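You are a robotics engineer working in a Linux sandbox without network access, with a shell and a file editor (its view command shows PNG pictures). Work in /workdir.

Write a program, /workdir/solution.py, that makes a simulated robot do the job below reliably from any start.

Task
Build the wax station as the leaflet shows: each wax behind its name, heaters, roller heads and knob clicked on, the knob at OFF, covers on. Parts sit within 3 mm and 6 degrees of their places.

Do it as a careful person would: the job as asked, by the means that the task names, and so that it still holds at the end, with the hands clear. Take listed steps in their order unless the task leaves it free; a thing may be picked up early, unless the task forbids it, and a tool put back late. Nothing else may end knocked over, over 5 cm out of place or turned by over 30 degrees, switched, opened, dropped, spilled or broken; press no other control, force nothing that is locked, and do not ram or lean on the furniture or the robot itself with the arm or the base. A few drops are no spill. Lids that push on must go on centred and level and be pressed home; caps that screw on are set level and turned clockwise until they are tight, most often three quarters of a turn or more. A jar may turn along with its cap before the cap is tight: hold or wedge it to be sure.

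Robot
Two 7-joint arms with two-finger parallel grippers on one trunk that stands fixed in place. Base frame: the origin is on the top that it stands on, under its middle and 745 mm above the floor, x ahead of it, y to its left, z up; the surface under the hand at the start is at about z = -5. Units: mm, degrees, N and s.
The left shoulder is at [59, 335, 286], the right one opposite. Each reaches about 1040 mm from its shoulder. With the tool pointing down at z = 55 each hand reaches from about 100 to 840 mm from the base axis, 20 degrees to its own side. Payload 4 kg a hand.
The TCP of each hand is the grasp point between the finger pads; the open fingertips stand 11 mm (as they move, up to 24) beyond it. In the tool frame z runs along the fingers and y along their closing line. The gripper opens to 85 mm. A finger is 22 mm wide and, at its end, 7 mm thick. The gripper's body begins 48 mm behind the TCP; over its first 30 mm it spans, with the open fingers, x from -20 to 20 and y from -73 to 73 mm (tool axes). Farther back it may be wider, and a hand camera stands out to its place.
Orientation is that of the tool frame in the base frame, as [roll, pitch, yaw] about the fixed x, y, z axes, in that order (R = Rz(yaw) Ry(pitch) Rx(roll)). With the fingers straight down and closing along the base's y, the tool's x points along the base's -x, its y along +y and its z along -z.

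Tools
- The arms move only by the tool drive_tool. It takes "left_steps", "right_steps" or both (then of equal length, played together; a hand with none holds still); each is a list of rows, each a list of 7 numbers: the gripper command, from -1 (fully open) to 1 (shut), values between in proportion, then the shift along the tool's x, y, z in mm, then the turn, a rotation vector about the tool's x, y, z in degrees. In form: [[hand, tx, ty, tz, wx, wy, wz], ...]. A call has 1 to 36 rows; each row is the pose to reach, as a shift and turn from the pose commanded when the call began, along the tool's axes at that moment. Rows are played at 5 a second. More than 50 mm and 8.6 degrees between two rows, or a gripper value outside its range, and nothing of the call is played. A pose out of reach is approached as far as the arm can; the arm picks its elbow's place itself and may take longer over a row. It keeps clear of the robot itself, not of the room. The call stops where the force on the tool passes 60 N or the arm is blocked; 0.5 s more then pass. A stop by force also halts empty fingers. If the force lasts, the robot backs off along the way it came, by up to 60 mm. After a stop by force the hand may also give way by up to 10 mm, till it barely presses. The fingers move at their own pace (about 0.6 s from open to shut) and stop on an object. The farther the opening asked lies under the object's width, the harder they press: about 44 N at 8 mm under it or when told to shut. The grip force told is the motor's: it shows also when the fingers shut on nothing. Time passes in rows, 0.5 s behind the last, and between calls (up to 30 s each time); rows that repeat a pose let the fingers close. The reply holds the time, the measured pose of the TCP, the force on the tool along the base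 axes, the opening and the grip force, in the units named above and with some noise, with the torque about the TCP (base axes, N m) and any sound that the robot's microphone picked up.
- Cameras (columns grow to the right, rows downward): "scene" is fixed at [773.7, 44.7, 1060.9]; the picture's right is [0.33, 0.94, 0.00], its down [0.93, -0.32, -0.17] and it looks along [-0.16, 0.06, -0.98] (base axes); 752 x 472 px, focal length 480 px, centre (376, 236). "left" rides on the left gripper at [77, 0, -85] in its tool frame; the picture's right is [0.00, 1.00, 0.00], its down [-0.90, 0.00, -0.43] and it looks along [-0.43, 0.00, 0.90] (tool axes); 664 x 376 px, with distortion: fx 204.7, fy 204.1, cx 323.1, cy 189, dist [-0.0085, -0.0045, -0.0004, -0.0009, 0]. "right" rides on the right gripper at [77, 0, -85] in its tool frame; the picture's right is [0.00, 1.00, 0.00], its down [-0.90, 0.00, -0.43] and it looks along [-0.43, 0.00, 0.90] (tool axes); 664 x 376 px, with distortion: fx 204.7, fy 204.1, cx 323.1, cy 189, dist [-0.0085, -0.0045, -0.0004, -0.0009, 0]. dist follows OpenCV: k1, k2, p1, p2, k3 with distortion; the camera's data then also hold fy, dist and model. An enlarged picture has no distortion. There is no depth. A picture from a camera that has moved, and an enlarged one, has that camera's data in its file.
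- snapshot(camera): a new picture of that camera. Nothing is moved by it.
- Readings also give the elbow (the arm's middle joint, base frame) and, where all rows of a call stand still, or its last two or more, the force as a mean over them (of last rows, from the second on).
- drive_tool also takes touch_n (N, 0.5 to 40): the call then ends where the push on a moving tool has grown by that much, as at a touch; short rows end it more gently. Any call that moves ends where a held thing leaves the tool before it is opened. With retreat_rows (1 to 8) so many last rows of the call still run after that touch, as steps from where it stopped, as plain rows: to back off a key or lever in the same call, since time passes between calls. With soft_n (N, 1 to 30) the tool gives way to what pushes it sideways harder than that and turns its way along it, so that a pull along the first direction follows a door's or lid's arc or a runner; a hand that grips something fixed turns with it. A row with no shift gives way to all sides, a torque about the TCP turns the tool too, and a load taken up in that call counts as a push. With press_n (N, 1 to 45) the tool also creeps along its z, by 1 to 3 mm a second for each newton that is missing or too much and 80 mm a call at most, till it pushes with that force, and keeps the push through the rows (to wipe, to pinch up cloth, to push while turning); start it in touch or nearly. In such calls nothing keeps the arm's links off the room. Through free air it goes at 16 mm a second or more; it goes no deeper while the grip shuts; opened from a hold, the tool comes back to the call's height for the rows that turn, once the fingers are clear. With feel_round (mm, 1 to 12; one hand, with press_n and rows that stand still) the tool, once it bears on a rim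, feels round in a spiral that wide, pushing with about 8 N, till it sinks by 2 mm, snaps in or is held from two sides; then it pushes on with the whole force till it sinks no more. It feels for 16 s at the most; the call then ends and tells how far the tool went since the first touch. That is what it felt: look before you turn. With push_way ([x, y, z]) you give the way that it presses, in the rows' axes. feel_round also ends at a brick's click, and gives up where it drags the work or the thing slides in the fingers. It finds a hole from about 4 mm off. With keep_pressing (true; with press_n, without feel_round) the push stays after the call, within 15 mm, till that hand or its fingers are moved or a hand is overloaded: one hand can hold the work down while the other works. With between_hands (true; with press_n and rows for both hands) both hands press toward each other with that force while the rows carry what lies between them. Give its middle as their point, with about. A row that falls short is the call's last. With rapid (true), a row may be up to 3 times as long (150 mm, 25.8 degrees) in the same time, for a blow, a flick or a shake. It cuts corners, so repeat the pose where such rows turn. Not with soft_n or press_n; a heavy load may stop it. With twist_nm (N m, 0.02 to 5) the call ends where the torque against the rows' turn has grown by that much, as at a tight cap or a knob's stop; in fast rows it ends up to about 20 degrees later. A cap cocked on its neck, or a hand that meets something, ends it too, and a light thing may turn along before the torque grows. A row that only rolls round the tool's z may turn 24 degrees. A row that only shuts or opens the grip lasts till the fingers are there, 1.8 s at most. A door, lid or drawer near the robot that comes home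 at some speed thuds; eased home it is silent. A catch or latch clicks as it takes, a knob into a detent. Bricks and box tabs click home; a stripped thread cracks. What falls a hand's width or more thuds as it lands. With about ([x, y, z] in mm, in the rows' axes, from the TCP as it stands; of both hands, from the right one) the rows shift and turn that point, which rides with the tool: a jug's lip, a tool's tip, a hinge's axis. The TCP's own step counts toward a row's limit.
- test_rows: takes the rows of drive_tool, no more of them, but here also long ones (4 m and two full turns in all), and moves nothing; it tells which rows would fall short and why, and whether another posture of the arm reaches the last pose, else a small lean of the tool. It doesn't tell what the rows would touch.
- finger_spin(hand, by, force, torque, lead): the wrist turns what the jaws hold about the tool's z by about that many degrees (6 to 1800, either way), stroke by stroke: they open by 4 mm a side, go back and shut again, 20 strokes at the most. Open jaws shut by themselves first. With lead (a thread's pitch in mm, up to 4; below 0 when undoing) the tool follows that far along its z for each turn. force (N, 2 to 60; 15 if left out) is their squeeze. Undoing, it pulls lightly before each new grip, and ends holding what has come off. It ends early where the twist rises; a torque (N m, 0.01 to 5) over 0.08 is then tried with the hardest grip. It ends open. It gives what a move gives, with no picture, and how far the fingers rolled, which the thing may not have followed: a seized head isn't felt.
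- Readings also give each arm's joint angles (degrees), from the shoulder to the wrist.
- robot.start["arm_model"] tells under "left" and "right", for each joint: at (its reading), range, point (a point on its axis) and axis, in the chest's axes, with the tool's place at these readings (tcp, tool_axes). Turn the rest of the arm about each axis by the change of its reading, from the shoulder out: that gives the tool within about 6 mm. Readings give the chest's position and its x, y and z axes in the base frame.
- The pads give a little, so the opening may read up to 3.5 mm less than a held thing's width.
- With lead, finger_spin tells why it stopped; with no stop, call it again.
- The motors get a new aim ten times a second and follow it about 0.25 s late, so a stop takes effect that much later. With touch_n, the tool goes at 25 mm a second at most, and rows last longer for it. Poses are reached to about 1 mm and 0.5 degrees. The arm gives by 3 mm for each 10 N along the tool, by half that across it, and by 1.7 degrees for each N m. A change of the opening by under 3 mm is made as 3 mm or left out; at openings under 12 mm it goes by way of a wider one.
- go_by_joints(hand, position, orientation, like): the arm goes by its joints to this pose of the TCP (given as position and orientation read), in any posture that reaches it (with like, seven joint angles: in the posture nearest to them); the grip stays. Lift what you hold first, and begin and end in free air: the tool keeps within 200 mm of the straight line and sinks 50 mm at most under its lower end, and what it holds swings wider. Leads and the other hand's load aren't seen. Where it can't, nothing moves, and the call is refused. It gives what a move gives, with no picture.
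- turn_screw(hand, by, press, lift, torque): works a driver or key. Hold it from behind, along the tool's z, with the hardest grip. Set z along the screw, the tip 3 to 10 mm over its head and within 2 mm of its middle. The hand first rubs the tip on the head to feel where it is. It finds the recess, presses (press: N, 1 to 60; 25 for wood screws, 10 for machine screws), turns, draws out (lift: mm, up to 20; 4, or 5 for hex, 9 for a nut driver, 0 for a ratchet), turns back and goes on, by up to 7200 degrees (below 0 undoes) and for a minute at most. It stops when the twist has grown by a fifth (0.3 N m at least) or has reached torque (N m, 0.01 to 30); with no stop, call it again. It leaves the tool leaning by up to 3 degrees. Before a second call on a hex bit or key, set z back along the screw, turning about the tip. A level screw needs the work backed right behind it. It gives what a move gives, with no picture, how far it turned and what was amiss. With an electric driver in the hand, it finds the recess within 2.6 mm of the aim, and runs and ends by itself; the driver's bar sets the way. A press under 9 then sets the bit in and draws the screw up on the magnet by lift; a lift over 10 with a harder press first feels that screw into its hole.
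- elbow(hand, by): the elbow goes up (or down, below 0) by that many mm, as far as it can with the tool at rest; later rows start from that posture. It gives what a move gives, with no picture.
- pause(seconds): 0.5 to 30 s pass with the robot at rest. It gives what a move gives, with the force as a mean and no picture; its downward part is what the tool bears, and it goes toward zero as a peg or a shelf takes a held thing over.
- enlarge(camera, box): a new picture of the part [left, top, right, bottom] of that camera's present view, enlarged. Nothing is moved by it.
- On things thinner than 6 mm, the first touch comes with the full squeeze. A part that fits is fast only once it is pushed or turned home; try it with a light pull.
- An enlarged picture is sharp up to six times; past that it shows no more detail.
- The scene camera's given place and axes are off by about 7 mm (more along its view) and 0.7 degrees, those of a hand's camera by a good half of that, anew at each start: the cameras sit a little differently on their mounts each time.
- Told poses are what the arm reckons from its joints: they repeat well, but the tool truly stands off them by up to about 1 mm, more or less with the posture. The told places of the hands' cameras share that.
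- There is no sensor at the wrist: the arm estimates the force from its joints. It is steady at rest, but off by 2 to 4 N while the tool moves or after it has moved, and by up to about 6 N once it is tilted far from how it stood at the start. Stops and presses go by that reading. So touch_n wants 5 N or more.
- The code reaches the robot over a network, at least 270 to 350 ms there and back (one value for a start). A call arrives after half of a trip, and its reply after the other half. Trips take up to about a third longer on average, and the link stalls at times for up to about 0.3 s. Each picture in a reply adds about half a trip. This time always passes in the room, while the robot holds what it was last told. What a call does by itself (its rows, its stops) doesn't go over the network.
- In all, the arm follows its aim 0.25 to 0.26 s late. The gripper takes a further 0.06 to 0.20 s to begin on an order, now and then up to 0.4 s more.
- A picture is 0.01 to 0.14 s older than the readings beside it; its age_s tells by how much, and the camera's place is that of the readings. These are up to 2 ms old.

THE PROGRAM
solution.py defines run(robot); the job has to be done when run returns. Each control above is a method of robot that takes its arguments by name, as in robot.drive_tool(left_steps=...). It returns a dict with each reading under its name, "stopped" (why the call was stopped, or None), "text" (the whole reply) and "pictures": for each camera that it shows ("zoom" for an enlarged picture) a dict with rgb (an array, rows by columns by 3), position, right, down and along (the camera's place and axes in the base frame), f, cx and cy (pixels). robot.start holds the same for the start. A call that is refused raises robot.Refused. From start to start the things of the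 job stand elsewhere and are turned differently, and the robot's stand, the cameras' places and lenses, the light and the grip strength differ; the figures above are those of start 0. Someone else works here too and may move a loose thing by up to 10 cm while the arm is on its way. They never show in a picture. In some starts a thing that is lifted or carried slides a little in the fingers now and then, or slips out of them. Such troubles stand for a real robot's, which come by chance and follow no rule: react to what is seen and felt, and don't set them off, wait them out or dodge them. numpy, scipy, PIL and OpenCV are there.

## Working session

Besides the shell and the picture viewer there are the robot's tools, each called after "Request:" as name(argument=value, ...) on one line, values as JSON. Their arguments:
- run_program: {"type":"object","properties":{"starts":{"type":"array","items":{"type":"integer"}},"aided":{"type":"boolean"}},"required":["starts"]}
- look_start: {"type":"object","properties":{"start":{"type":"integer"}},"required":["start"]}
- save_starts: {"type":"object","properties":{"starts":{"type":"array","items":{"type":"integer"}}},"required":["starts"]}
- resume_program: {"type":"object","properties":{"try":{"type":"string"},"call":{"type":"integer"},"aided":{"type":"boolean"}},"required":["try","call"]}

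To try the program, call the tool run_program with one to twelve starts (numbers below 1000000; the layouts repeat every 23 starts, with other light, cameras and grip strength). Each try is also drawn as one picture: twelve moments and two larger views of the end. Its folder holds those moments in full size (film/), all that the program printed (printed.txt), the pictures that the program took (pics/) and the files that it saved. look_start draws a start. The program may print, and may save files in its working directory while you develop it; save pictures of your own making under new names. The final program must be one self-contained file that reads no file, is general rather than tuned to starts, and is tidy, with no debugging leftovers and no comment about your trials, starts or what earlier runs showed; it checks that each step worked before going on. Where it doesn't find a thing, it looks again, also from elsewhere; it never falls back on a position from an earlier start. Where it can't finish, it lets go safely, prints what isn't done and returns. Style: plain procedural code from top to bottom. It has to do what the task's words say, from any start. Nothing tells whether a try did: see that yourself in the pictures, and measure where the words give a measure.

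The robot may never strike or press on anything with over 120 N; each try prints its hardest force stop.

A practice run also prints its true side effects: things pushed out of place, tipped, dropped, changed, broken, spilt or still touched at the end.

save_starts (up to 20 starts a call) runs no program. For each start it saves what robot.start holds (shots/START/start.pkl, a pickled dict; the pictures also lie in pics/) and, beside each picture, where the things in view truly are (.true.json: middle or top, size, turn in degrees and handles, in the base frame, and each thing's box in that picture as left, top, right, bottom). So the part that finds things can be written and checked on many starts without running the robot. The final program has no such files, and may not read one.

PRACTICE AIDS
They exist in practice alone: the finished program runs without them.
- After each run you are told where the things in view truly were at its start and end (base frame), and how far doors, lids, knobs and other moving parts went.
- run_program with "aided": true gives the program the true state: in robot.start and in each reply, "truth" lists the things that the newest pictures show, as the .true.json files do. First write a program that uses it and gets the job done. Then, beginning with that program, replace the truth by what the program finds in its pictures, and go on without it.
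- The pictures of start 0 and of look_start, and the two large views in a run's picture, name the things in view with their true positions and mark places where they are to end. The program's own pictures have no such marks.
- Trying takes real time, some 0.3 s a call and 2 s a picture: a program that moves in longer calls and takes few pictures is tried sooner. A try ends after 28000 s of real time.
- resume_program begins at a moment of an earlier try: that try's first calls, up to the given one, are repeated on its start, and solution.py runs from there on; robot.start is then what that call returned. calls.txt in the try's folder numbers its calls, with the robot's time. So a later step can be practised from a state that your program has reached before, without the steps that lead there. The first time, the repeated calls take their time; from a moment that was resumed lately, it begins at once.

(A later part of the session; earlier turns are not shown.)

View /workdir/pics/g.png

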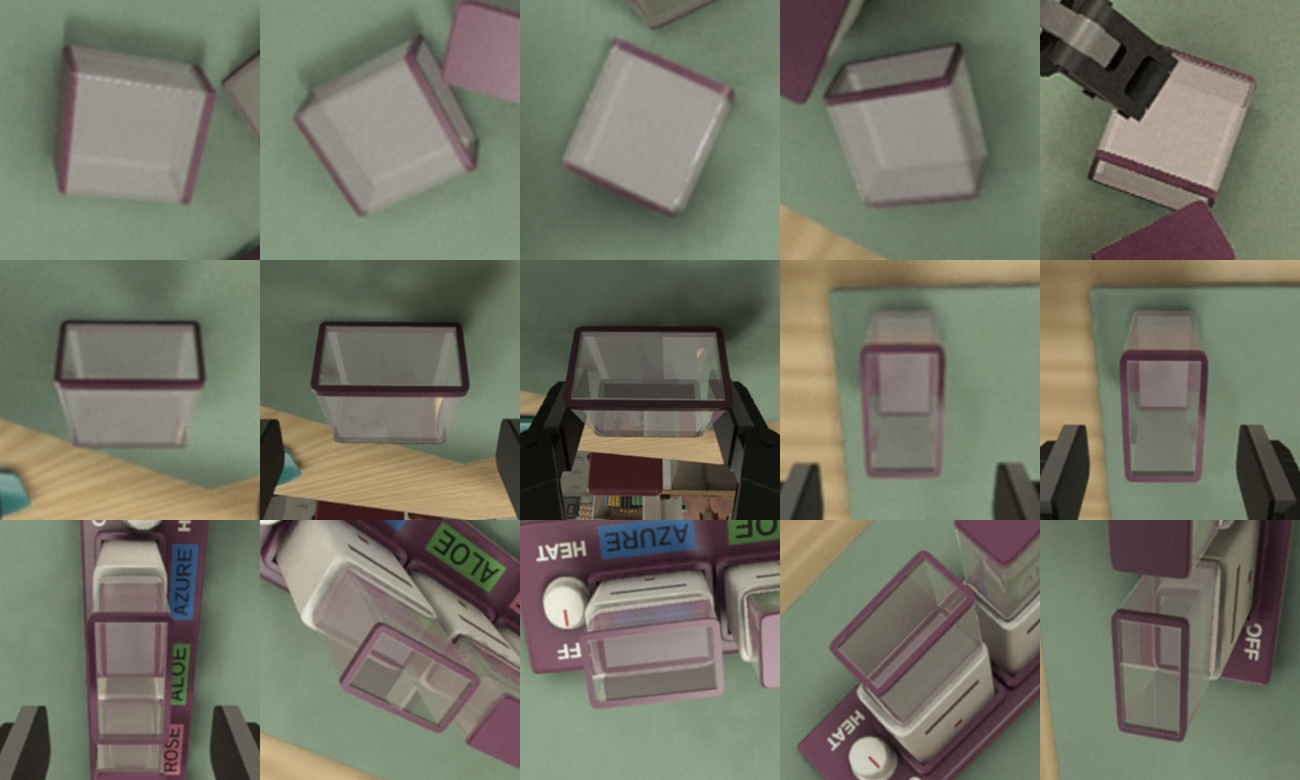

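```bash
cd /workdir && wc -l src/*.py && cat src/00_head.py src/10_geometry.py src/20_shapes.py src/30_models.py
```

```text
   14 src/00_head.py
  132 src/10_geometry.py
   81 src/20_shapes.py
   55 src/30_models.py
  243 src/40_fit.py
   99 src/50_body.py
  121 src/60_robot.py
  165 src/65_paths.py
   98 src/70_room.py
  175 src/75_parts.py
  224 src/80_grasps.py
  354 src/85_steps.py
  224 src/90_run.py
 1985 total
"""Builds the roll-on wax station in the leaflet's order: knob, heaters, waxes, roller heads, covers."""

import functools
import itertools

import cv2
import numpy as np
from numpy.linalg import inv, norm
from scipy.linalg import block_diag
from scipy.optimize import least_squares
from scipy.spatial import ConvexHull
from scipy.spatial.transform import Rotation


# ----------------------------------------------------------------------------------------------
# Geometry. A pose is a 4 x 4 matrix. A box is the pose of its middle with its half sizes in the
# unused last row, so that many boxes fit in one array.
# ----------------------------------------------------------------------------------------------

X, Y, Z = np.eye(3)
NO_BOXES = np.zeros((0, 4, 4))


def shift(x, y=None, z=None):
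    pose = np.eye(4)
    pose[:3, 3] = x if y is None else (x, y, z)
    return pose


def turn(vector):
    pose = np.eye(4)
    pose[:3, :3] = cv2.Rodrigues(np.radians(np.asarray(vector, float)))[0]
    return pose


def turn_of(pose):
    return Rotation.from_matrix(pose[:3, :3]).as_rotvec(degrees=True)


def carry(pose, points):
    return np.asarray(points, float) @ pose[:3, :3].T + pose[:3, 3]


def nudged(pose, step):
    """The pose after a shift and a turn along its own axes."""
    return pose @ shift(step[:3]) @ turn(step[3:6])


def step_between(first, second):
    change = inv(first) @ second
    return np.r_[change[:3, 3], turn_of(change)]


def wrapped(angle):
    return (angle + 180) % 360 - 180


def heading(vector):
    return np.degrees(np.arctan2(vector[1], vector[0]))


def angle_between(first, second):
    return np.degrees(np.arccos(np.clip(first @ second, -1, 1)))


def box(low, high, pose=np.eye(4)):
    result = pose @ shift((np.array(low, float) + high) / 2)
    result[3, :3] = np.abs(np.array(high, float) - low) / 2
    return result[None]


def placed(pose, boxes, grow=0.0):
    result = boxes.copy()
    result[:, :3] = pose[:3, :3] @ boxes[:, :3]
    result[:, :3, 3] += pose[:3, 3]
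    result[:, 3, :3] += grow
    return result


def joined(boxes):
    return np.concatenate([NO_BOXES, *boxes])


def gaps(first, second):
    """For each box of the second set, its least gap to the first set (negative: overlap)."""
    apart = second[None, :, :3, 3] - first[:, None, :3, 3]
    result = norm(apart, axis=2) - norm(first[:, 3, :3], axis=1)[:, None] - norm(second[:, 3, :3], axis=1)
    i, j = np.nonzero(result < 30)
    a, b = first[i, :3, :3], second[j, :3, :3]
    own_a, own_b = a.transpose(0, 2, 1), b.transpose(0, 2, 1)
    axes = np.concatenate([own_a, own_b, np.cross(own_a[:, :, None], own_b[:, None]).reshape(-1, 9, 3)], 1)
    length = norm(axes, axis=2)
    gap = (np.abs(axes @ apart[i, j][:, :, None]) - np.abs(axes @ a) @ first[i, 3, :3][:, :, None]
           - np.abs(axes @ b) @ second[j, 3, :3][:, :, None])[:, :, 0]
    result[i, j] = np.where(length > 0.01, gap / np.maximum(length, 0.01), -np.inf).max(1, initial=-np.inf)
    return result.min(0, initial=np.inf)


def least_gap(first, second):
    return gaps(first, second).min(initial=np.inf)


def ray_spans(origins, ways, boxes):
    """Where, in lengths of its way, each ray enters and leaves each box."""
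    own_axes, half = boxes[:, :3, :3].transpose(0, 2, 1), boxes[:, 3, :3, None]
    start, way = own_axes @ (origins.T - boxes[:, :3, 3:]), own_axes @ ways.T + 1e-9
    middle, reach = -start / way, half / np.abs(way)
    return (middle - reach).max(1), (middle + reach).min(1)


def behind_boxes(points, eye, boxes):
    """Which of the points the boxes hide from the eye."""
    if len(points) == 0:
        return np.zeros(0, bool)
    middle = points.mean(0)
    sight = (middle - eye) / norm(middle - eye)
    aside = norm(np.cross(boxes[:, :3, 3] - eye, sight), axis=1) - norm(boxes[:, 3, :3], axis=1)
    boxes = boxes[aside < norm(points - middle, axis=1).max()]
    if len(boxes) == 0:
        return np.zeros(len(points), bool)
    enter, leave = ray_spans(eye[None], points - eye, boxes)
    return ((enter < leave) & (enter < 1) & (enter > 0)).any(0)


def corners(boxes):
    signs = np.array(list(itertools.product((-1, 1), repeat=3)))
    return ((signs * boxes[:, None, 3, :3]) @ boxes[:, :3, :3].transpose(0, 2, 1) + boxes[:, None, :3, 3]).reshape(-1, 3)


def level_under(points, boxes):
    """For each point, the height of the highest box under or over it."""
    enter, leave = ray_spans(points * (1, 1, 0), Z[None], boxes)
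    return np.where(enter < leave, leave, -np.inf).max(0, initial=-np.inf)


def swing_onto(first, second):
    """The least turn, as a rotation vector, that takes one direction onto another."""
    axis = np.cross(first, second)
    return (axis / norm(axis) if norm(axis) > 1e-9 else X) * angle_between(first, second)


def levelled(pose, level):
    """The pose, turned so that its z is that of the level."""
    return pose @ turn(swing_onto(Z, level[:3, 2] @ pose[:3, :3]))


# ----------------------------------------------------------------------------------------------
# Shapes: convex solids and printed marks, turned into points along their edges.
# ----------------------------------------------------------------------------------------------

def ring(length, width, radius, z, x=0.0, y=0.0, steps=3):
    """The corners of a level rectangle with rounded corners."""
    points = []
    for quarter, (sx, sy) in enumerate(((1, 1), (-1, 1), (-1, -1), (1, -1))):
        for a in (quarter + np.linspace(0, 1, steps + 1 if radius else 1)) * np.pi / 2:
            points.append((x + sx * (length / 2 - radius) + radius * np.cos(a),
                           y + sy * (width / 2 - radius) + radius * np.sin(a), z))
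    return np.array(points)


def disc(diameter, z, x=0.0, y=0.0, steps=6):
    return ring(diameter, diameter, diameter / 2, z, x, y, steps)


def block(length, width, radius, bottom, top, foot=0.0, shoulder=0.0, x=0.0, y=0.0):
    """Rings of a block whose lower and upper edges are rounded by foot and shoulder."""
    rings = []
    for a in np.radians([0, 30, 60, 90]):
        for r, z in ((foot, bottom + foot * (1 - np.cos(a))), (shoulder, top - shoulder * (1 - np.cos(a)))):
            inset = r * (1 - np.sin(a))
            rings.append(ring(length - 2 * inset, width - 2 * inset, radius - inset, z, x, y))
    return rings


def on_both_faces(length, height, z, thickness):
    flat = ring(length, height, 0, 0)
    return [(np.c_[flat[:, 0], flat[:, 2] + side * thickness / 2, flat[:, 1] + z], side * Y) for side in (1, -1)]


def make_shape(solids, marks=(), screens=(), weights=(1, 1)):
    """Solids are stacks of rings; marks are outlines with their face's normal; screens only hide.

    The weights tell how clearly each solid's edges stand out.
    """
    edges = []
    hulls = [np.unique(ConvexHull(np.vstack(s)).equations.round(4), axis=0) for s in (*solids, *screens)]
    for rings, weight in zip(solids, weights):
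        points = np.unique(np.vstack(rings).round(6), axis=0)
        hull = ConvexHull(points)
        for face, neighbours in enumerate(hull.neighbors):
            for corner, other in enumerate(neighbours):
                one, two = hull.equations[face, :3], hull.equations[other, :3]
                if face < other and one @ two < 0.9999:
                    edges.append((*points[np.delete(hull.simplices[face], corner)], one, two, 0.35 * (one @ two < 0.8), weight))
    for outline, normal in marks:
        edges += [(a, b, normal, normal, 1.0, 1.0) for a, b in zip(outline, np.roll(outline, 1, 0)) if norm(a - b) > 0.01]
    return dict(edges=[np.array(column) for column in zip(*edges)], hulls=hulls, samples={})


def edge_samples(shape, spacing):
    if spacing not in shape["samples"]:
        start, end, one, two, sharp, weight = shape["edges"]
        length = norm(end - start, axis=1)
        count = np.ceil(length / spacing).astype(int)
        i = np.repeat(np.arange(len(count)), count)
        along = np.concatenate([(np.arange(n) + 0.5) / n for n in count])[:, None]
        shape["samples"][spacing] = (start[i] + along * (end - start)[i], ((end - start) / length[:, None])[i],
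                                     one[i], two[i], sharp[i], (weight * length / count)[i])
    return shape["samples"][spacing]


def edges_seen(shape, eye, spacing):
    """Points, directions and lengths of the edge pieces that show from the eye; mere creases count less."""
    points, ways, one, two, sharp, length = edge_samples(shape, spacing)
    sight = (eye - points) / norm(eye - points, axis=1)[:, None]
    facing = np.sort([(one * sight).sum(1), (two * sight).sum(1)], axis=0)
    outline = (facing[0] <= 0) & (facing[1] > 0)
    weight = np.where(outline, 1.0, sharp * (facing[0] > 0) * (facing[1] > 0.2))
    keep = np.nonzero(weight)[0]
    for hull in shape["hulls"] if len(shape["hulls"]) > 1 else []:
        rate = sight[keep] @ hull[:, :3].T + 1e-9
        reach = -(points[keep] @ hull[:, :3].T + hull[:, 3] + 0.1) / rate
        enter, leave = np.where(rate < 0, reach, 0).max(1, initial=0), np.where(rate > 0, reach, np.inf).min(1)
        keep = keep[(enter >= leave) | (enter == 0)]
    return points[keep], ways[keep], (length * weight)[keep]


# ----------------------------------------------------------------------------------------------
# The kit. A part's frame is at the middle of its foot, x along its length, z up. The dock's frame
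# is on its plate amid the four pockets, x toward the knob, y toward the word OFF.
# ----------------------------------------------------------------------------------------------

WAXES = ("honey", "rose", "aloe", "azure")
POCKETS = (-114.0, -38.0, 38.0, 114.0)
SHAFT = (166.0, -8.0)
LABEL_Y = -39.0
DOCK_HEIGHT = 20.0
MAT_HEIGHT = 8.0
SIZES = dict(knob=(30, 30, 20), heater=(64, 38, 85), wax=(50, 24, 113), head=(49, 23, 23), cover=(58, 32, 62))
COLOURS = dict(honey=(38, 12, 0.55), rose=(350, 16, 0.22), aloe=(102, 25, 0.3), azure=(215, 25, 0.25),
               purple=(331, 26, 0.12), teal=(178, 16, 0.3))  # hue, its range, least saturation
DOCK_COLOUR = np.array([148, 100, 121])
LEAFLET_LEAN = turn([-29.3, 0, 0])

ROLLER = [np.c_[np.full(13, x), r * np.cos(np.linspace(0, np.pi, 13)), 18 + r * np.sin(np.linspace(0, np.pi, 13))]
          for x, r in ((-21.3, 4), (-20.3, 5), (20.3, 5), (21.3, 4))]
SHAPES = dict(
    dock=make_shape(
        [block(360, 90, 4, -18, 0, 4, 4, 18, -10)],
        [(ring(65, 39, 0, 12, x), Z) for x in POCKETS]
        + [(ring(56, 18, 0, 0.4, x, LABEL_Y), Z) for x in POCKETS]
        + [(disc(4, 0.3, x + side, 0, 3), Z) for x in POCKETS for side in (-8, 8)]
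        + [(ring(4.1, 2.1, 0, 10, *SHAFT), Z)],
        [block(74, 48, 0, -1, 12, x=x) for x in POCKETS]),
    knob=make_shape([[disc(30, 0), disc(30, 3.8), disc(26, 6)],
                     [disc(26, 6), disc(24.3, 18.4), disc(23.6, 19.4), disc(22.4, 19.9), disc(21, 20)]],
                    [(ring(2, 9.3, 0, 20.3, 0, 5.6), Z)]),
    heater=make_shape([block(64, 38, 6, 0, 85, 2.2, 1.4)],
                      [(ring(51.1, 25.1, 0, 85), Z)] + on_both_faces(40, 6, 63, 38.4) + on_both_faces(6, 6, 27, 38.4)),
    wax=make_shape([block(50, 24, 4, 0, 105, 3), block(34, 13, 2, 105, 113, 0, 1.8)],
                   on_both_faces(38, 22, 90, 24.6) + on_both_faces(38, 26, 44, 24.6)),
    head=make_shape([[ring(49, 23, 4, 0), ring(49, 23, 4, 12), ring(47.2, 16, 3.2, 17)], ROLLER], weights=(1, 0.4)),
    cover=make_shape([[ring(58.2, 31.7, 4, z) for z in (-0.5, 60.5)]], [(ring(58.2, 31.7, 4, 60.5), Z)]),
    mat=make_shape([block(778, 278, 0, 0, MAT_HEIGHT)]),
    tray=make_shape([[ring(200, 274, 18, 0), ring(226, 296, 18, 102)]]),
    leaflet=make_shape([[carry(LEAFLET_LEAN, ring(420, 1, 0, z)) for z in (0, 299)]]))
BOXES = dict(
    dock=joined([box((-162, -55, -DOCK_HEIGHT), (198, 35, 0)), box((-3, -2, 0), (3, 2, 10), shift(*SHAFT, 0))]
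                + [box((-151, side * 19.5, 0), (151, side * 23.5, 12)) for side in (1, -1)]
                + [box((x + side * 32.5, -20, 0), (x + side * 37, 20, 12)) for x in POCKETS for side in (1, -1)]),
    knob=joined([box((-14.5, -6, 0), (14.5, 6, 20), turn([0, 0, yaw])) for yaw in (0, 45, 90, 135)]),
    heater=box((-32, -19, 0), (32, 19, 85)),
    wax=joined([box((-25, -12, 0), (25, 12, 105)), box((-17, -6.5, 105), (17, 6.5, 113))]),
    head=joined([box((-24.5, -11.5, 0), (24.5, 11.5, 15)), box((-23, -7, 15), (23, 7, 23))]),
    cover=box((-29, -16, 0), (29, 16, 62)),
    mat=box((-390, -140, -20), (390, 140, MAT_HEIGHT)),
    tray=joined([box((-108, -148, 0), (108, 148, 35)), box((-113, -153, 35), (113, 153, 70)),
                 box((-118, -158, 70), (118, 158, 106)), box((-85, -110, 0), (85, 110, 135))]),
    leaflet=joined([box((-214, -4, 0), (214, 12, 303), LEAFLET_LEAN), box((-214, 30, 0), (214, 175, 30)),
                    box((-190, 100, 0), (190, 175, 170))]))
```

```bash
cd /workdir && cat src/40_fit.py src/50_body.py
```

```text
# ----------------------------------------------------------------------------------------------
# Pictures, and fitting a shape's edges to them.
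# ----------------------------------------------------------------------------------------------

def told_camera(picture):
    pose = shift(picture["position"])
    axes = np.array([picture["right"], picture["down"], picture["along"]]).T
    pose[:3, :3] = Rotation.from_matrix(axes).as_matrix()
    return pose


def make_view(picture, correction, tint, blockers):
    """A picture with its camera and its colour gradients. Blockers are the robot's own parts in it."""
    rgb = np.ascontiguousarray(picture["rgb"])
    smooth = cv2.GaussianBlur(rgb.astype(np.float32), (0, 0), 0.8)
    return dict(rgb=rgb, told=told_camera(picture), pose=told_camera(picture) @ correction, tint=tint,
                f=picture["f"], centre=np.array([picture["cx"], picture["cy"]]) - 0.5, blockers=blockers,
                gx=cv2.Sobel(smooth, cv2.CV_32F, 1, 0, scale=0.125),
                gy=cv2.Sobel(smooth, cv2.CV_32F, 0, 1, scale=0.125))


def project(view, points):
    local = (points - view["pose"][:3, 3]) @ view["pose"][:3, :3]
    depth = np.maximum(local[..., 2], 1.0)
    return local[..., :2] / depth[..., None] * view["f"] + view["centre"], depth


def on_level(view, pixels, z):
    """Where the rays of these pixels meet the level z."""
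    flat = (np.asarray(pixels, float) - view["centre"]) / view["f"]
    rays = flat @ view["pose"][:3, :2].T + view["pose"][:3, 2]
    eye = view["pose"][:3, 3]
    return eye + rays * ((z - eye[2]) / np.minimum(rays[..., 2], -1e-3))[..., None]


def in_picture(view, pixels, border=2):
    rows, columns = view["rgb"].shape[:2]
    return ((pixels > border) & (pixels < np.array([columns, rows]) - 1 - border)).all(-1)


def sampled(image, pixels):
    """The image's values at a two-dimensional array of pixel places."""
    return cv2.remap(image, pixels.astype(np.float32), None, cv2.INTER_LINEAR)


def outline_in(view, shape, pose, blockers):
    """The visible edge pieces: own points, pixels, pixel normals, pixels per mm, seen lengths."""
    eye = view["pose"][:3, 3]
    spacing = float(2 ** np.clip(np.round(np.log2(5 * norm(pose[:3, 3] - eye) / view["f"])), 0, 2))
    own, ways, length = edges_seen(shape, carry(inv(pose), eye), spacing)
    points = carry(pose, own)
    pixels, depth = project(view, points)
    along = project(view, carry(pose, own + ways))[0] - pixels
    seen, scale = norm(along, axis=1) + 1e-9, view["f"] / depth
    keep = in_picture(view, pixels) & (seen > 0.15 * scale)
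    keep[keep] = ~behind_boxes(points[keep], eye, joined([blockers, view["blockers"]]))
    normals = along[:, ::-1] * (1, -1) / seen[:, None]
    return own[keep], pixels[keep], normals[keep], scale[keep], (length * np.minimum(seen / scale, 1))[keep]


def match_edges(view, shape, pose, reach, blockers):
    """Looks up to reach mm to both sides of each edge piece for the picture's edge."""
    own, pixels, normals, scale, length = outline_in(view, shape, pose, blockers)
    if len(own) < 4:
        return None
    window = np.maximum(reach * scale, 2.0)
    offsets = np.arange(-np.ceil(min(window.max(), 60)) - 1, np.ceil(min(window.max(), 60)) + 1.5)
    places = pixels[:, None] + normals[:, None] * offsets[:, None]
    gx, gy = sampled(view["gx"], places), sampled(view["gy"], places)
    nx, ny = normals[:, 0, None, None], normals[:, 1, None, None]
    across, along = norm(gx * nx + gy * ny, axis=2), norm(gy * nx - gx * ny, axis=2)
    middle, before, after = across[:, 1:-1], across[:, :-2], across[:, 2:]
    strength = np.maximum(middle - 2 * along[:, 1:-1] - 0.7, 0) * (middle >= before) * (middle > after)
    merit = strength / (strength + 8) * np.exp(-(offsets[1:-1] / window[:, None]) ** 2)
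    best = np.arange(len(own)), merit.argmax(1)
    bend = np.minimum(before[best] + after[best] - 2 * middle[best], -1e-6)
    found = offsets[1:-1][best[1]] + np.clip((before[best] - after[best]) / (2 * bend), -0.5, 0.5)
    return dict(own=own, normals=normals, goal=pixels + normals * found[:, None], scale=scale, length=length,
                sure=strength[best] / (strength[best] + 3))


def edge_misses(view, match, pose):
    """How far, in mm, each matched edge lies from where the pose puts it."""
    return ((match["goal"] - project(view, carry(pose, match["own"]))[0]) * match["normals"]).sum(1) / match["scale"]


def fit(views, shape, guess, spread, reach, blockers=NO_BOXES, axes=None, slack=0.4, start=None):
    """Moves the shape till its edges lie on those in the views.

    Spread tells how far the guess may be off, along and about the given axes (mm, degrees);
    slack is how far each camera may be off. Gives the pose and the share of edges found.
    """
    pose = guess if start is None else start
    own_axes = np.kron(np.eye(2), (np.eye(3) if axes is None else axes[:3, :3].T) @ guess[:3, :3])
    prior = own_axes.T @ np.diag(1 / np.square(np.array(spread, float))) @ own_axes
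    drift = np.zeros((len(views), 3))
    matches = []
    for window in np.r_[np.geomspace(reach, 0.5, max(2, int(np.log(reach / 0.5) / 0.4) + 1)), 0.5]:
        matches = [match_edges(v, shape, shift(d) @ pose, window, blockers) for v, d in zip(views, drift)]
        for width in (0.6, 0.4, 0.3):
            matrix = block_diag(prior, np.eye(drift.size) / slack ** 2)
            pull = -matrix @ np.r_[step_between(guess, pose), drift.ravel()]
            for k, (view, match) in enumerate(zip(views, matches)):
                if match is None:
                    continue
                here = shift(drift[k]) @ pose
                miss = edge_misses(view, match, here)
                flat = (match["goal"] - view["centre"]) / view["f"]
                push = np.c_[match["normals"], -(match["normals"] * flat).sum(1)] @ view["pose"][:3, :3].T
                slope = np.zeros((len(miss), len(pull)))
                slope[:, :3] = push @ pose[:3, :3]
                slope[:, 3:6] = np.radians(np.cross(match["own"], slope[:, :3]))
                slope[:, 6 + 3 * k:9 + 3 * k] = push
                tolerance = width * np.maximum(window, 2 / match["scale"])
                weight = (match["sure"] * match["length"] / 10 / (0.01 + (0.4 / match["scale"]) ** 2)
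                          / (1 + (miss / tolerance) ** 2) ** 2)
                matrix += slope.T @ (slope * weight[:, None])
                pull += slope.T @ (miss * weight)
            step = np.linalg.solve(matrix, pull)
            pose, drift = nudged(pose, step), drift + step[6:].reshape(-1, 3)
    found = total = 0.0
    for view, match, d in zip(views, matches, drift):
        if match is not None:
            close = np.abs(edge_misses(view, match, shift(d) @ pose)) < np.maximum(0.4, 1.0 / match["scale"])
            found += (match["length"] * close * np.minimum(2 * match["sure"], 1)).sum()
            total += match["length"].sum()
    return pose, found / max(total, 40)


def looks_the_same(first, later, shape, pose):
    """Whether a camera's later view shows the shape's crosswise edges just where its first view did."""
    _, pixels, normals, scale, _ = outline_in(first, shape, pose, NO_BOXES)
    places = (pixels[:, None] + np.outer(scale, np.linspace(-2, 2, 13))[..., None] * (0, 1))[np.abs(normals[:, 1]) > 0.7]
    if len(places) < 4:
        return False
    profiles = []
    for view in (first, later):
        strength = np.sqrt(norm(sampled(view["gy"], (places - first["centre"]) * view["f"] / first["f"] + view["centre"]), axis=2))
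        profiles.append((strength - strength.mean(1, keepdims=True)).ravel())
    return profiles[0] @ profiles[1] > 0.32 * norm(profiles[0]) * norm(profiles[1])


def edge_distances(view):
    """For twelve edge directions, each pixel's distance to such an edge, in quarter pixels."""
    if "distances" not in view:
        gx, gy = view["gx"], view["gy"]
        edge = cv2.Canny((gx * 16).astype(np.int16), (gy * 16).astype(np.int16), 30, 55, L2gradient=True) > 0
        double = np.degrees(np.arctan2(2 * (gx * gy).sum(2), (gx * gx - gy * gy).sum(2)))
        maps = [cv2.distanceTransform(np.uint8(~(edge & (np.abs(wrapped(double - 30 * k)) < 32))), cv2.DIST_L2, 3)
                for k in range(12)]
        view["distances"] = np.uint8(np.minimum(maps, 63) * 4)
    return view["distances"]


def edge_scores(views, shape, pose, moves, blur, blockers=NO_BOXES, least=40):
    """For each move of the pose, the share of the shape's edges within about blur mm of a seen edge."""
    found, total = np.zeros(len(moves)), 0.0
    for view in views:
        own, _, normals, scale, length = outline_in(view, shape, pose, blockers)
        every = slice(None, None, len(own) // 150 + 1)
        own, normals, scale, length = own[every], normals[every], scale[every], length[every] * every.step
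        distances = edge_distances(view)
        direction = np.round(np.degrees(np.arctan2(normals[:, 1], normals[:, 0])) / 15).astype(int) % 12
        pixels = np.round(project(view, carry(pose, own) + moves[:, None])[0]).astype(int)
        pixels = np.clip(pixels, 0, np.array(distances.shape[:0:-1]) - 1)
        distance = distances[direction, pixels[..., 1], pixels[..., 0]] / (4 * np.maximum(blur * scale, 1.5))
        found += (1 / (1 + distance * distance)) @ length
        total += length.sum()
    return found / max(total, least)


def grid(reach, step):
    return np.array(list(itertools.product(*[np.arange(-(r // s), r // s + 1) * s for r, s in zip(reach, step)])), float)


def search(views, shape, guess, reach, swing, step, blockers=NO_BOXES, axes=None):
    """The best pose within reach (mm) and swing (degrees of yaw) of the guess, and its score.

    They count along the given axes, or else along the guess's own.
    """
    axes = guess if axes is None else axes
    moves = grid(reach, (step, step, 2 * step)) @ axes[:3, :3].T
    notch = np.degrees(step / norm(carry(inv(axes) @ guess, shape["edges"][0])[:, :2], axis=1).max())
    best = guess, -1.0
    for yaw in grid([swing], [notch])[:, 0]:
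        pose = axes @ turn(yaw * Z) @ inv(axes) @ guess
        scores = edge_scores(views, shape, pose, moves, 0.7 * step, blockers)
        if scores.max() > best[1]:
            best = shift(moves[scores.argmax()]) @ pose, scores.max()
    return best


def colour_distances(view, colour):
    """Each pixel's distance to the nearest pixel of that colour."""
    if colour not in view:
        smooth = cv2.GaussianBlur(np.float32(view["rgb"] / view["tint"] / 255), (0, 0), 1.0)
        hue, saturation, value = cv2.split(cv2.cvtColor(smooth, cv2.COLOR_RGB2HSV))
        if colour == "white":
            mask = (saturation < 0.2) & (value > 0.3) & (smooth[..., 1] ** 2 < 1.17 * smooth[..., 0] * smooth[..., 2])
        else:
            middle, reach, least = COLOURS[colour]
            mask = (np.abs(wrapped(hue - middle)) < reach) & (saturation > least) & (value > 0.12)
        view[colour] = cv2.distanceTransform(cv2.medianBlur(np.uint8(~mask), 3), cv2.DIST_L2, 3).clip(0, 255).astype(np.uint8)
    return view[colour]


def colour_votes(views, colour, points, within, blockers=None, beyond=1.0):
    """For each point, how many views show that colour within so many mm of it, and how many show the point.

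    A view abstains where a blocker lies on its ray, up to beyond times the point's distance.
    """
    votes, voters = np.zeros(len(points)), np.zeros(len(points))
    for view in views:
        pixels, depth = project(view, points)
        seen = np.nonzero(in_picture(view, pixels))[0]
        if blockers is not None:
            eye = view["pose"][:3, 3]
            seen = seen[~behind_boxes(eye + beyond * (points[seen] - eye), eye, joined([blockers, view["blockers"]]))]
        columns, rows = np.round(pixels[seen]).astype(int).T
        votes[seen] += colour_distances(view, colour)[rows, columns] <= within * view["f"] / depth[seen]
        voters[seen] += 1
    return votes, voters


def best_views(views, point, count, blockers):
    """The views that show the point's surroundings large, free, and from different sides."""
    probes = point + np.r_[[(0, 0, 0)], ring(44, 44, 0, 12)]
    merits, sights, chosen = [], [], []
    for view in views:
        eye = view["pose"][:3, 3]
        pixels, depth = project(view, probes)
        free = in_picture(view, pixels) & ~behind_boxes(probes, eye, joined([blockers, view["blockers"]]))
        merits.append(free.mean() ** 2 * min(view["f"] / depth[0], 1.5))
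        sights.append((point - eye) / norm(point - eye))
    merits = np.array(merits)
    while len(chosen) < count and merits.max(initial=0) > 0.02:
        best = merits.argmax()
        chosen.append(views[best])
        merits *= np.clip(norm(np.array(sights) - sights[best], axis=1) / 0.4, 0.3, 1)
        merits[best] = 0
    return chosen


# ----------------------------------------------------------------------------------------------
# The robot's body: where its links are, and what it can reach.
# ----------------------------------------------------------------------------------------------

HANDS = ("left", "right")
CAMERAS = ("scene", *HANDS)
OTHER = dict(left="right", right="left")
SHOULDERS = dict(left=np.array([60.0, 330.0, 286.0]), right=np.array([60.0, -330.0, 286.0]))
UPPER_ARM, FOREARM, WRIST_TO_TCP = 420.8, 314.3, 309.5
FINGERS_DOWN = np.diag([-1.0, 1.0, -1.0, 1.0])
CAMERA_MOUNT = shift(77, 0, -85) @ turn([0, -25.5, 0]) @ turn([0, 0, 90])
TRUNK = joined([box((-50, -50, 0), (50, 50, 1100))]
               + [box((-58, -58, -300), (58, 58, 60), shift(shoulder)) for shoulder in SHOULDERS.values()])


def tool_at(position, yaw, lean=(0, 0, 0)):
    return shift(position) @ turn(lean) @ turn([0, 0, yaw]) @ FINGERS_DOWN


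def lean_and_yaw(hand, tool):
    """The tool's lean from straight down, and its yaw counted so that the last joint never wraps."""
    lean = swing_onto(-Z, tool[:3, 2])
    inward = heading(carry(tool, -WRIST_TO_TCP * Z) - SHOULDERS[hand]) + 180
    return lean, inward + wrapped(heading((turn(-lean) @ tool @ FINGERS_DOWN)[:3, 0]) - inward)


def fingertip(width):
    """How far the fingertips stand beyond the TCP at this opening."""
    return np.sqrt(57.5 ** 2 - (width / 2 - 5.6) ** 2) - 33


def bar(start, end, half_x, half_y, overhang=0.0, side=X):
    """A box along the line from start to end."""
    pose = shift(start)
    length = norm(np.subtract(end, start))
    pose[:3, 2] = np.subtract(end, start) / length
    pose[:3, 1] = np.cross(pose[:3, 2], side) / norm(np.cross(pose[:3, 2], side))
    pose[:3, 0] = np.cross(pose[:3, 1], pose[:3, 2])
    return box((-half_x, -half_y, -overhang), (half_x, half_y, length + overhang), pose)


@functools.lru_cache(None)
def hand_boxes(width):
    """The hand in the tool frame; the two pads come first."""
    y, tip = width / 2, fingertip(width)
    knuckle = tip - 44.5
    boxes = [box((-11, s * y, tip - 37.5), (11, s * (y + 7.5), tip)) for s in (1, -1)]
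    for s in (1, -1):
        boxes += [box((-9, s * (y + 5), knuckle), (9, s * (y + 14), tip - 3)),
                  box((-13.5, s * (y + 2), knuckle - 12), (13.5, s * (y + 31), knuckle + 3)),
                  bar((0, s * (y + 7.6), knuckle), (0, s * 13.2, -77.5), 19.5, 5.5, 5.5),
                  bar((0, s * (y + 25.6), knuckle - 6.5), (0, s * 62, -104 + 1.6 * tip), 13.5, 7, 6)]
    boxes += [box((-20, -68, -92), (20, 68, -63)), box((-20, -28, -92), (20, 28, -52)),
              box((-38, -26, -150), (38, 26, -90)), box((-26, -44, -150), (26, 44, -72)),
              box((30, -24, -135), (101, 24, -74)), box((-60, -21, -128), (-30, 21, -82)),
              box((-46, -30, -350), (46, 30, -150)), box((-30, -46, -350), (30, 46, -150)),
              box((30, -48, -200), (85, 48, -145))]
    return joined(boxes)


def arm_boxes(shoulder, elbow, wrist):
    across = np.cross(elbow - shoulder, wrist - elbow)
    return joined([bar(shoulder, elbow, 52, 44, 40, across), bar(elbow, wrist, 52, 42, 40, across)])


def robot_boxes(reading, hand):
    tool = tool_pose(reading, hand)
    return joined([placed(tool, hand_boxes(round(reading[hand + "_width"]))),
                   arm_boxes(SHOULDERS[hand], np.array(reading[hand + "_elbow"]), carry(tool, -WRIST_TO_TCP * Z))])


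def tool_pose(reading, hand):
    pose = shift(reading[hand + "_position"])
    pose[:3, :3] = Rotation.from_euler("xyz", reading[hand + "_orientation"], degrees=True).as_matrix()
    return pose


def posture(hand, tool):
    """With the elbow up: the degrees left to the nearest joint limit or singular posture, the links, the joints."""
    shoulder, wrist = SHOULDERS[hand], tool[:3, 3] - WRIST_TO_TCP * tool[:3, 2]
    span = norm(wrist - shoulder)
    if not 260 < span < 730 or norm((wrist - shoulder)[:2]) < 150:
        return -1.0, None, None
    out = (wrist - shoulder) / span
    up = (Z - out * out[2]) / norm(Z - out * out[2])
    along = (UPPER_ARM ** 2 - FOREARM ** 2 + span ** 2) / (2 * span)
    elbow = shoulder + along * out + np.sqrt(UPPER_ARM ** 2 - along ** 2) * up
    fore, across = (wrist - elbow) / FOREARM, np.array([out[1], -out[0], 0]) / norm(out[:2])
    local = np.array([np.cross(across, fore), across, fore]) @ tool[:3, :3]
    roll = heading(-local[:, 2])
    bend = np.degrees(np.arccos(np.clip(local[2, 2], -1, 1)))
    twist = wrapped(heading((local[0, 0] + local[1, 1], local[1, 0] - local[0, 1])) - roll)
    crook = angle_between((elbow - shoulder) / UPPER_ARM, fore)
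    spare = min(125 - abs(roll), bend - 12, 115 - bend, 170 - abs(twist), crook - 14, 145 - crook,
                165 - abs(heading(out)))
    side, stoop = np.sign(shoulder[1]), 90 - np.degrees(np.arcsin(out[2]) + np.arccos(along / UPPER_ARM))
    return spare, (shoulder, elbow, wrist), np.array([-side * heading(out), stoop, 0, crook, side * roll, bend, side * twist])
```

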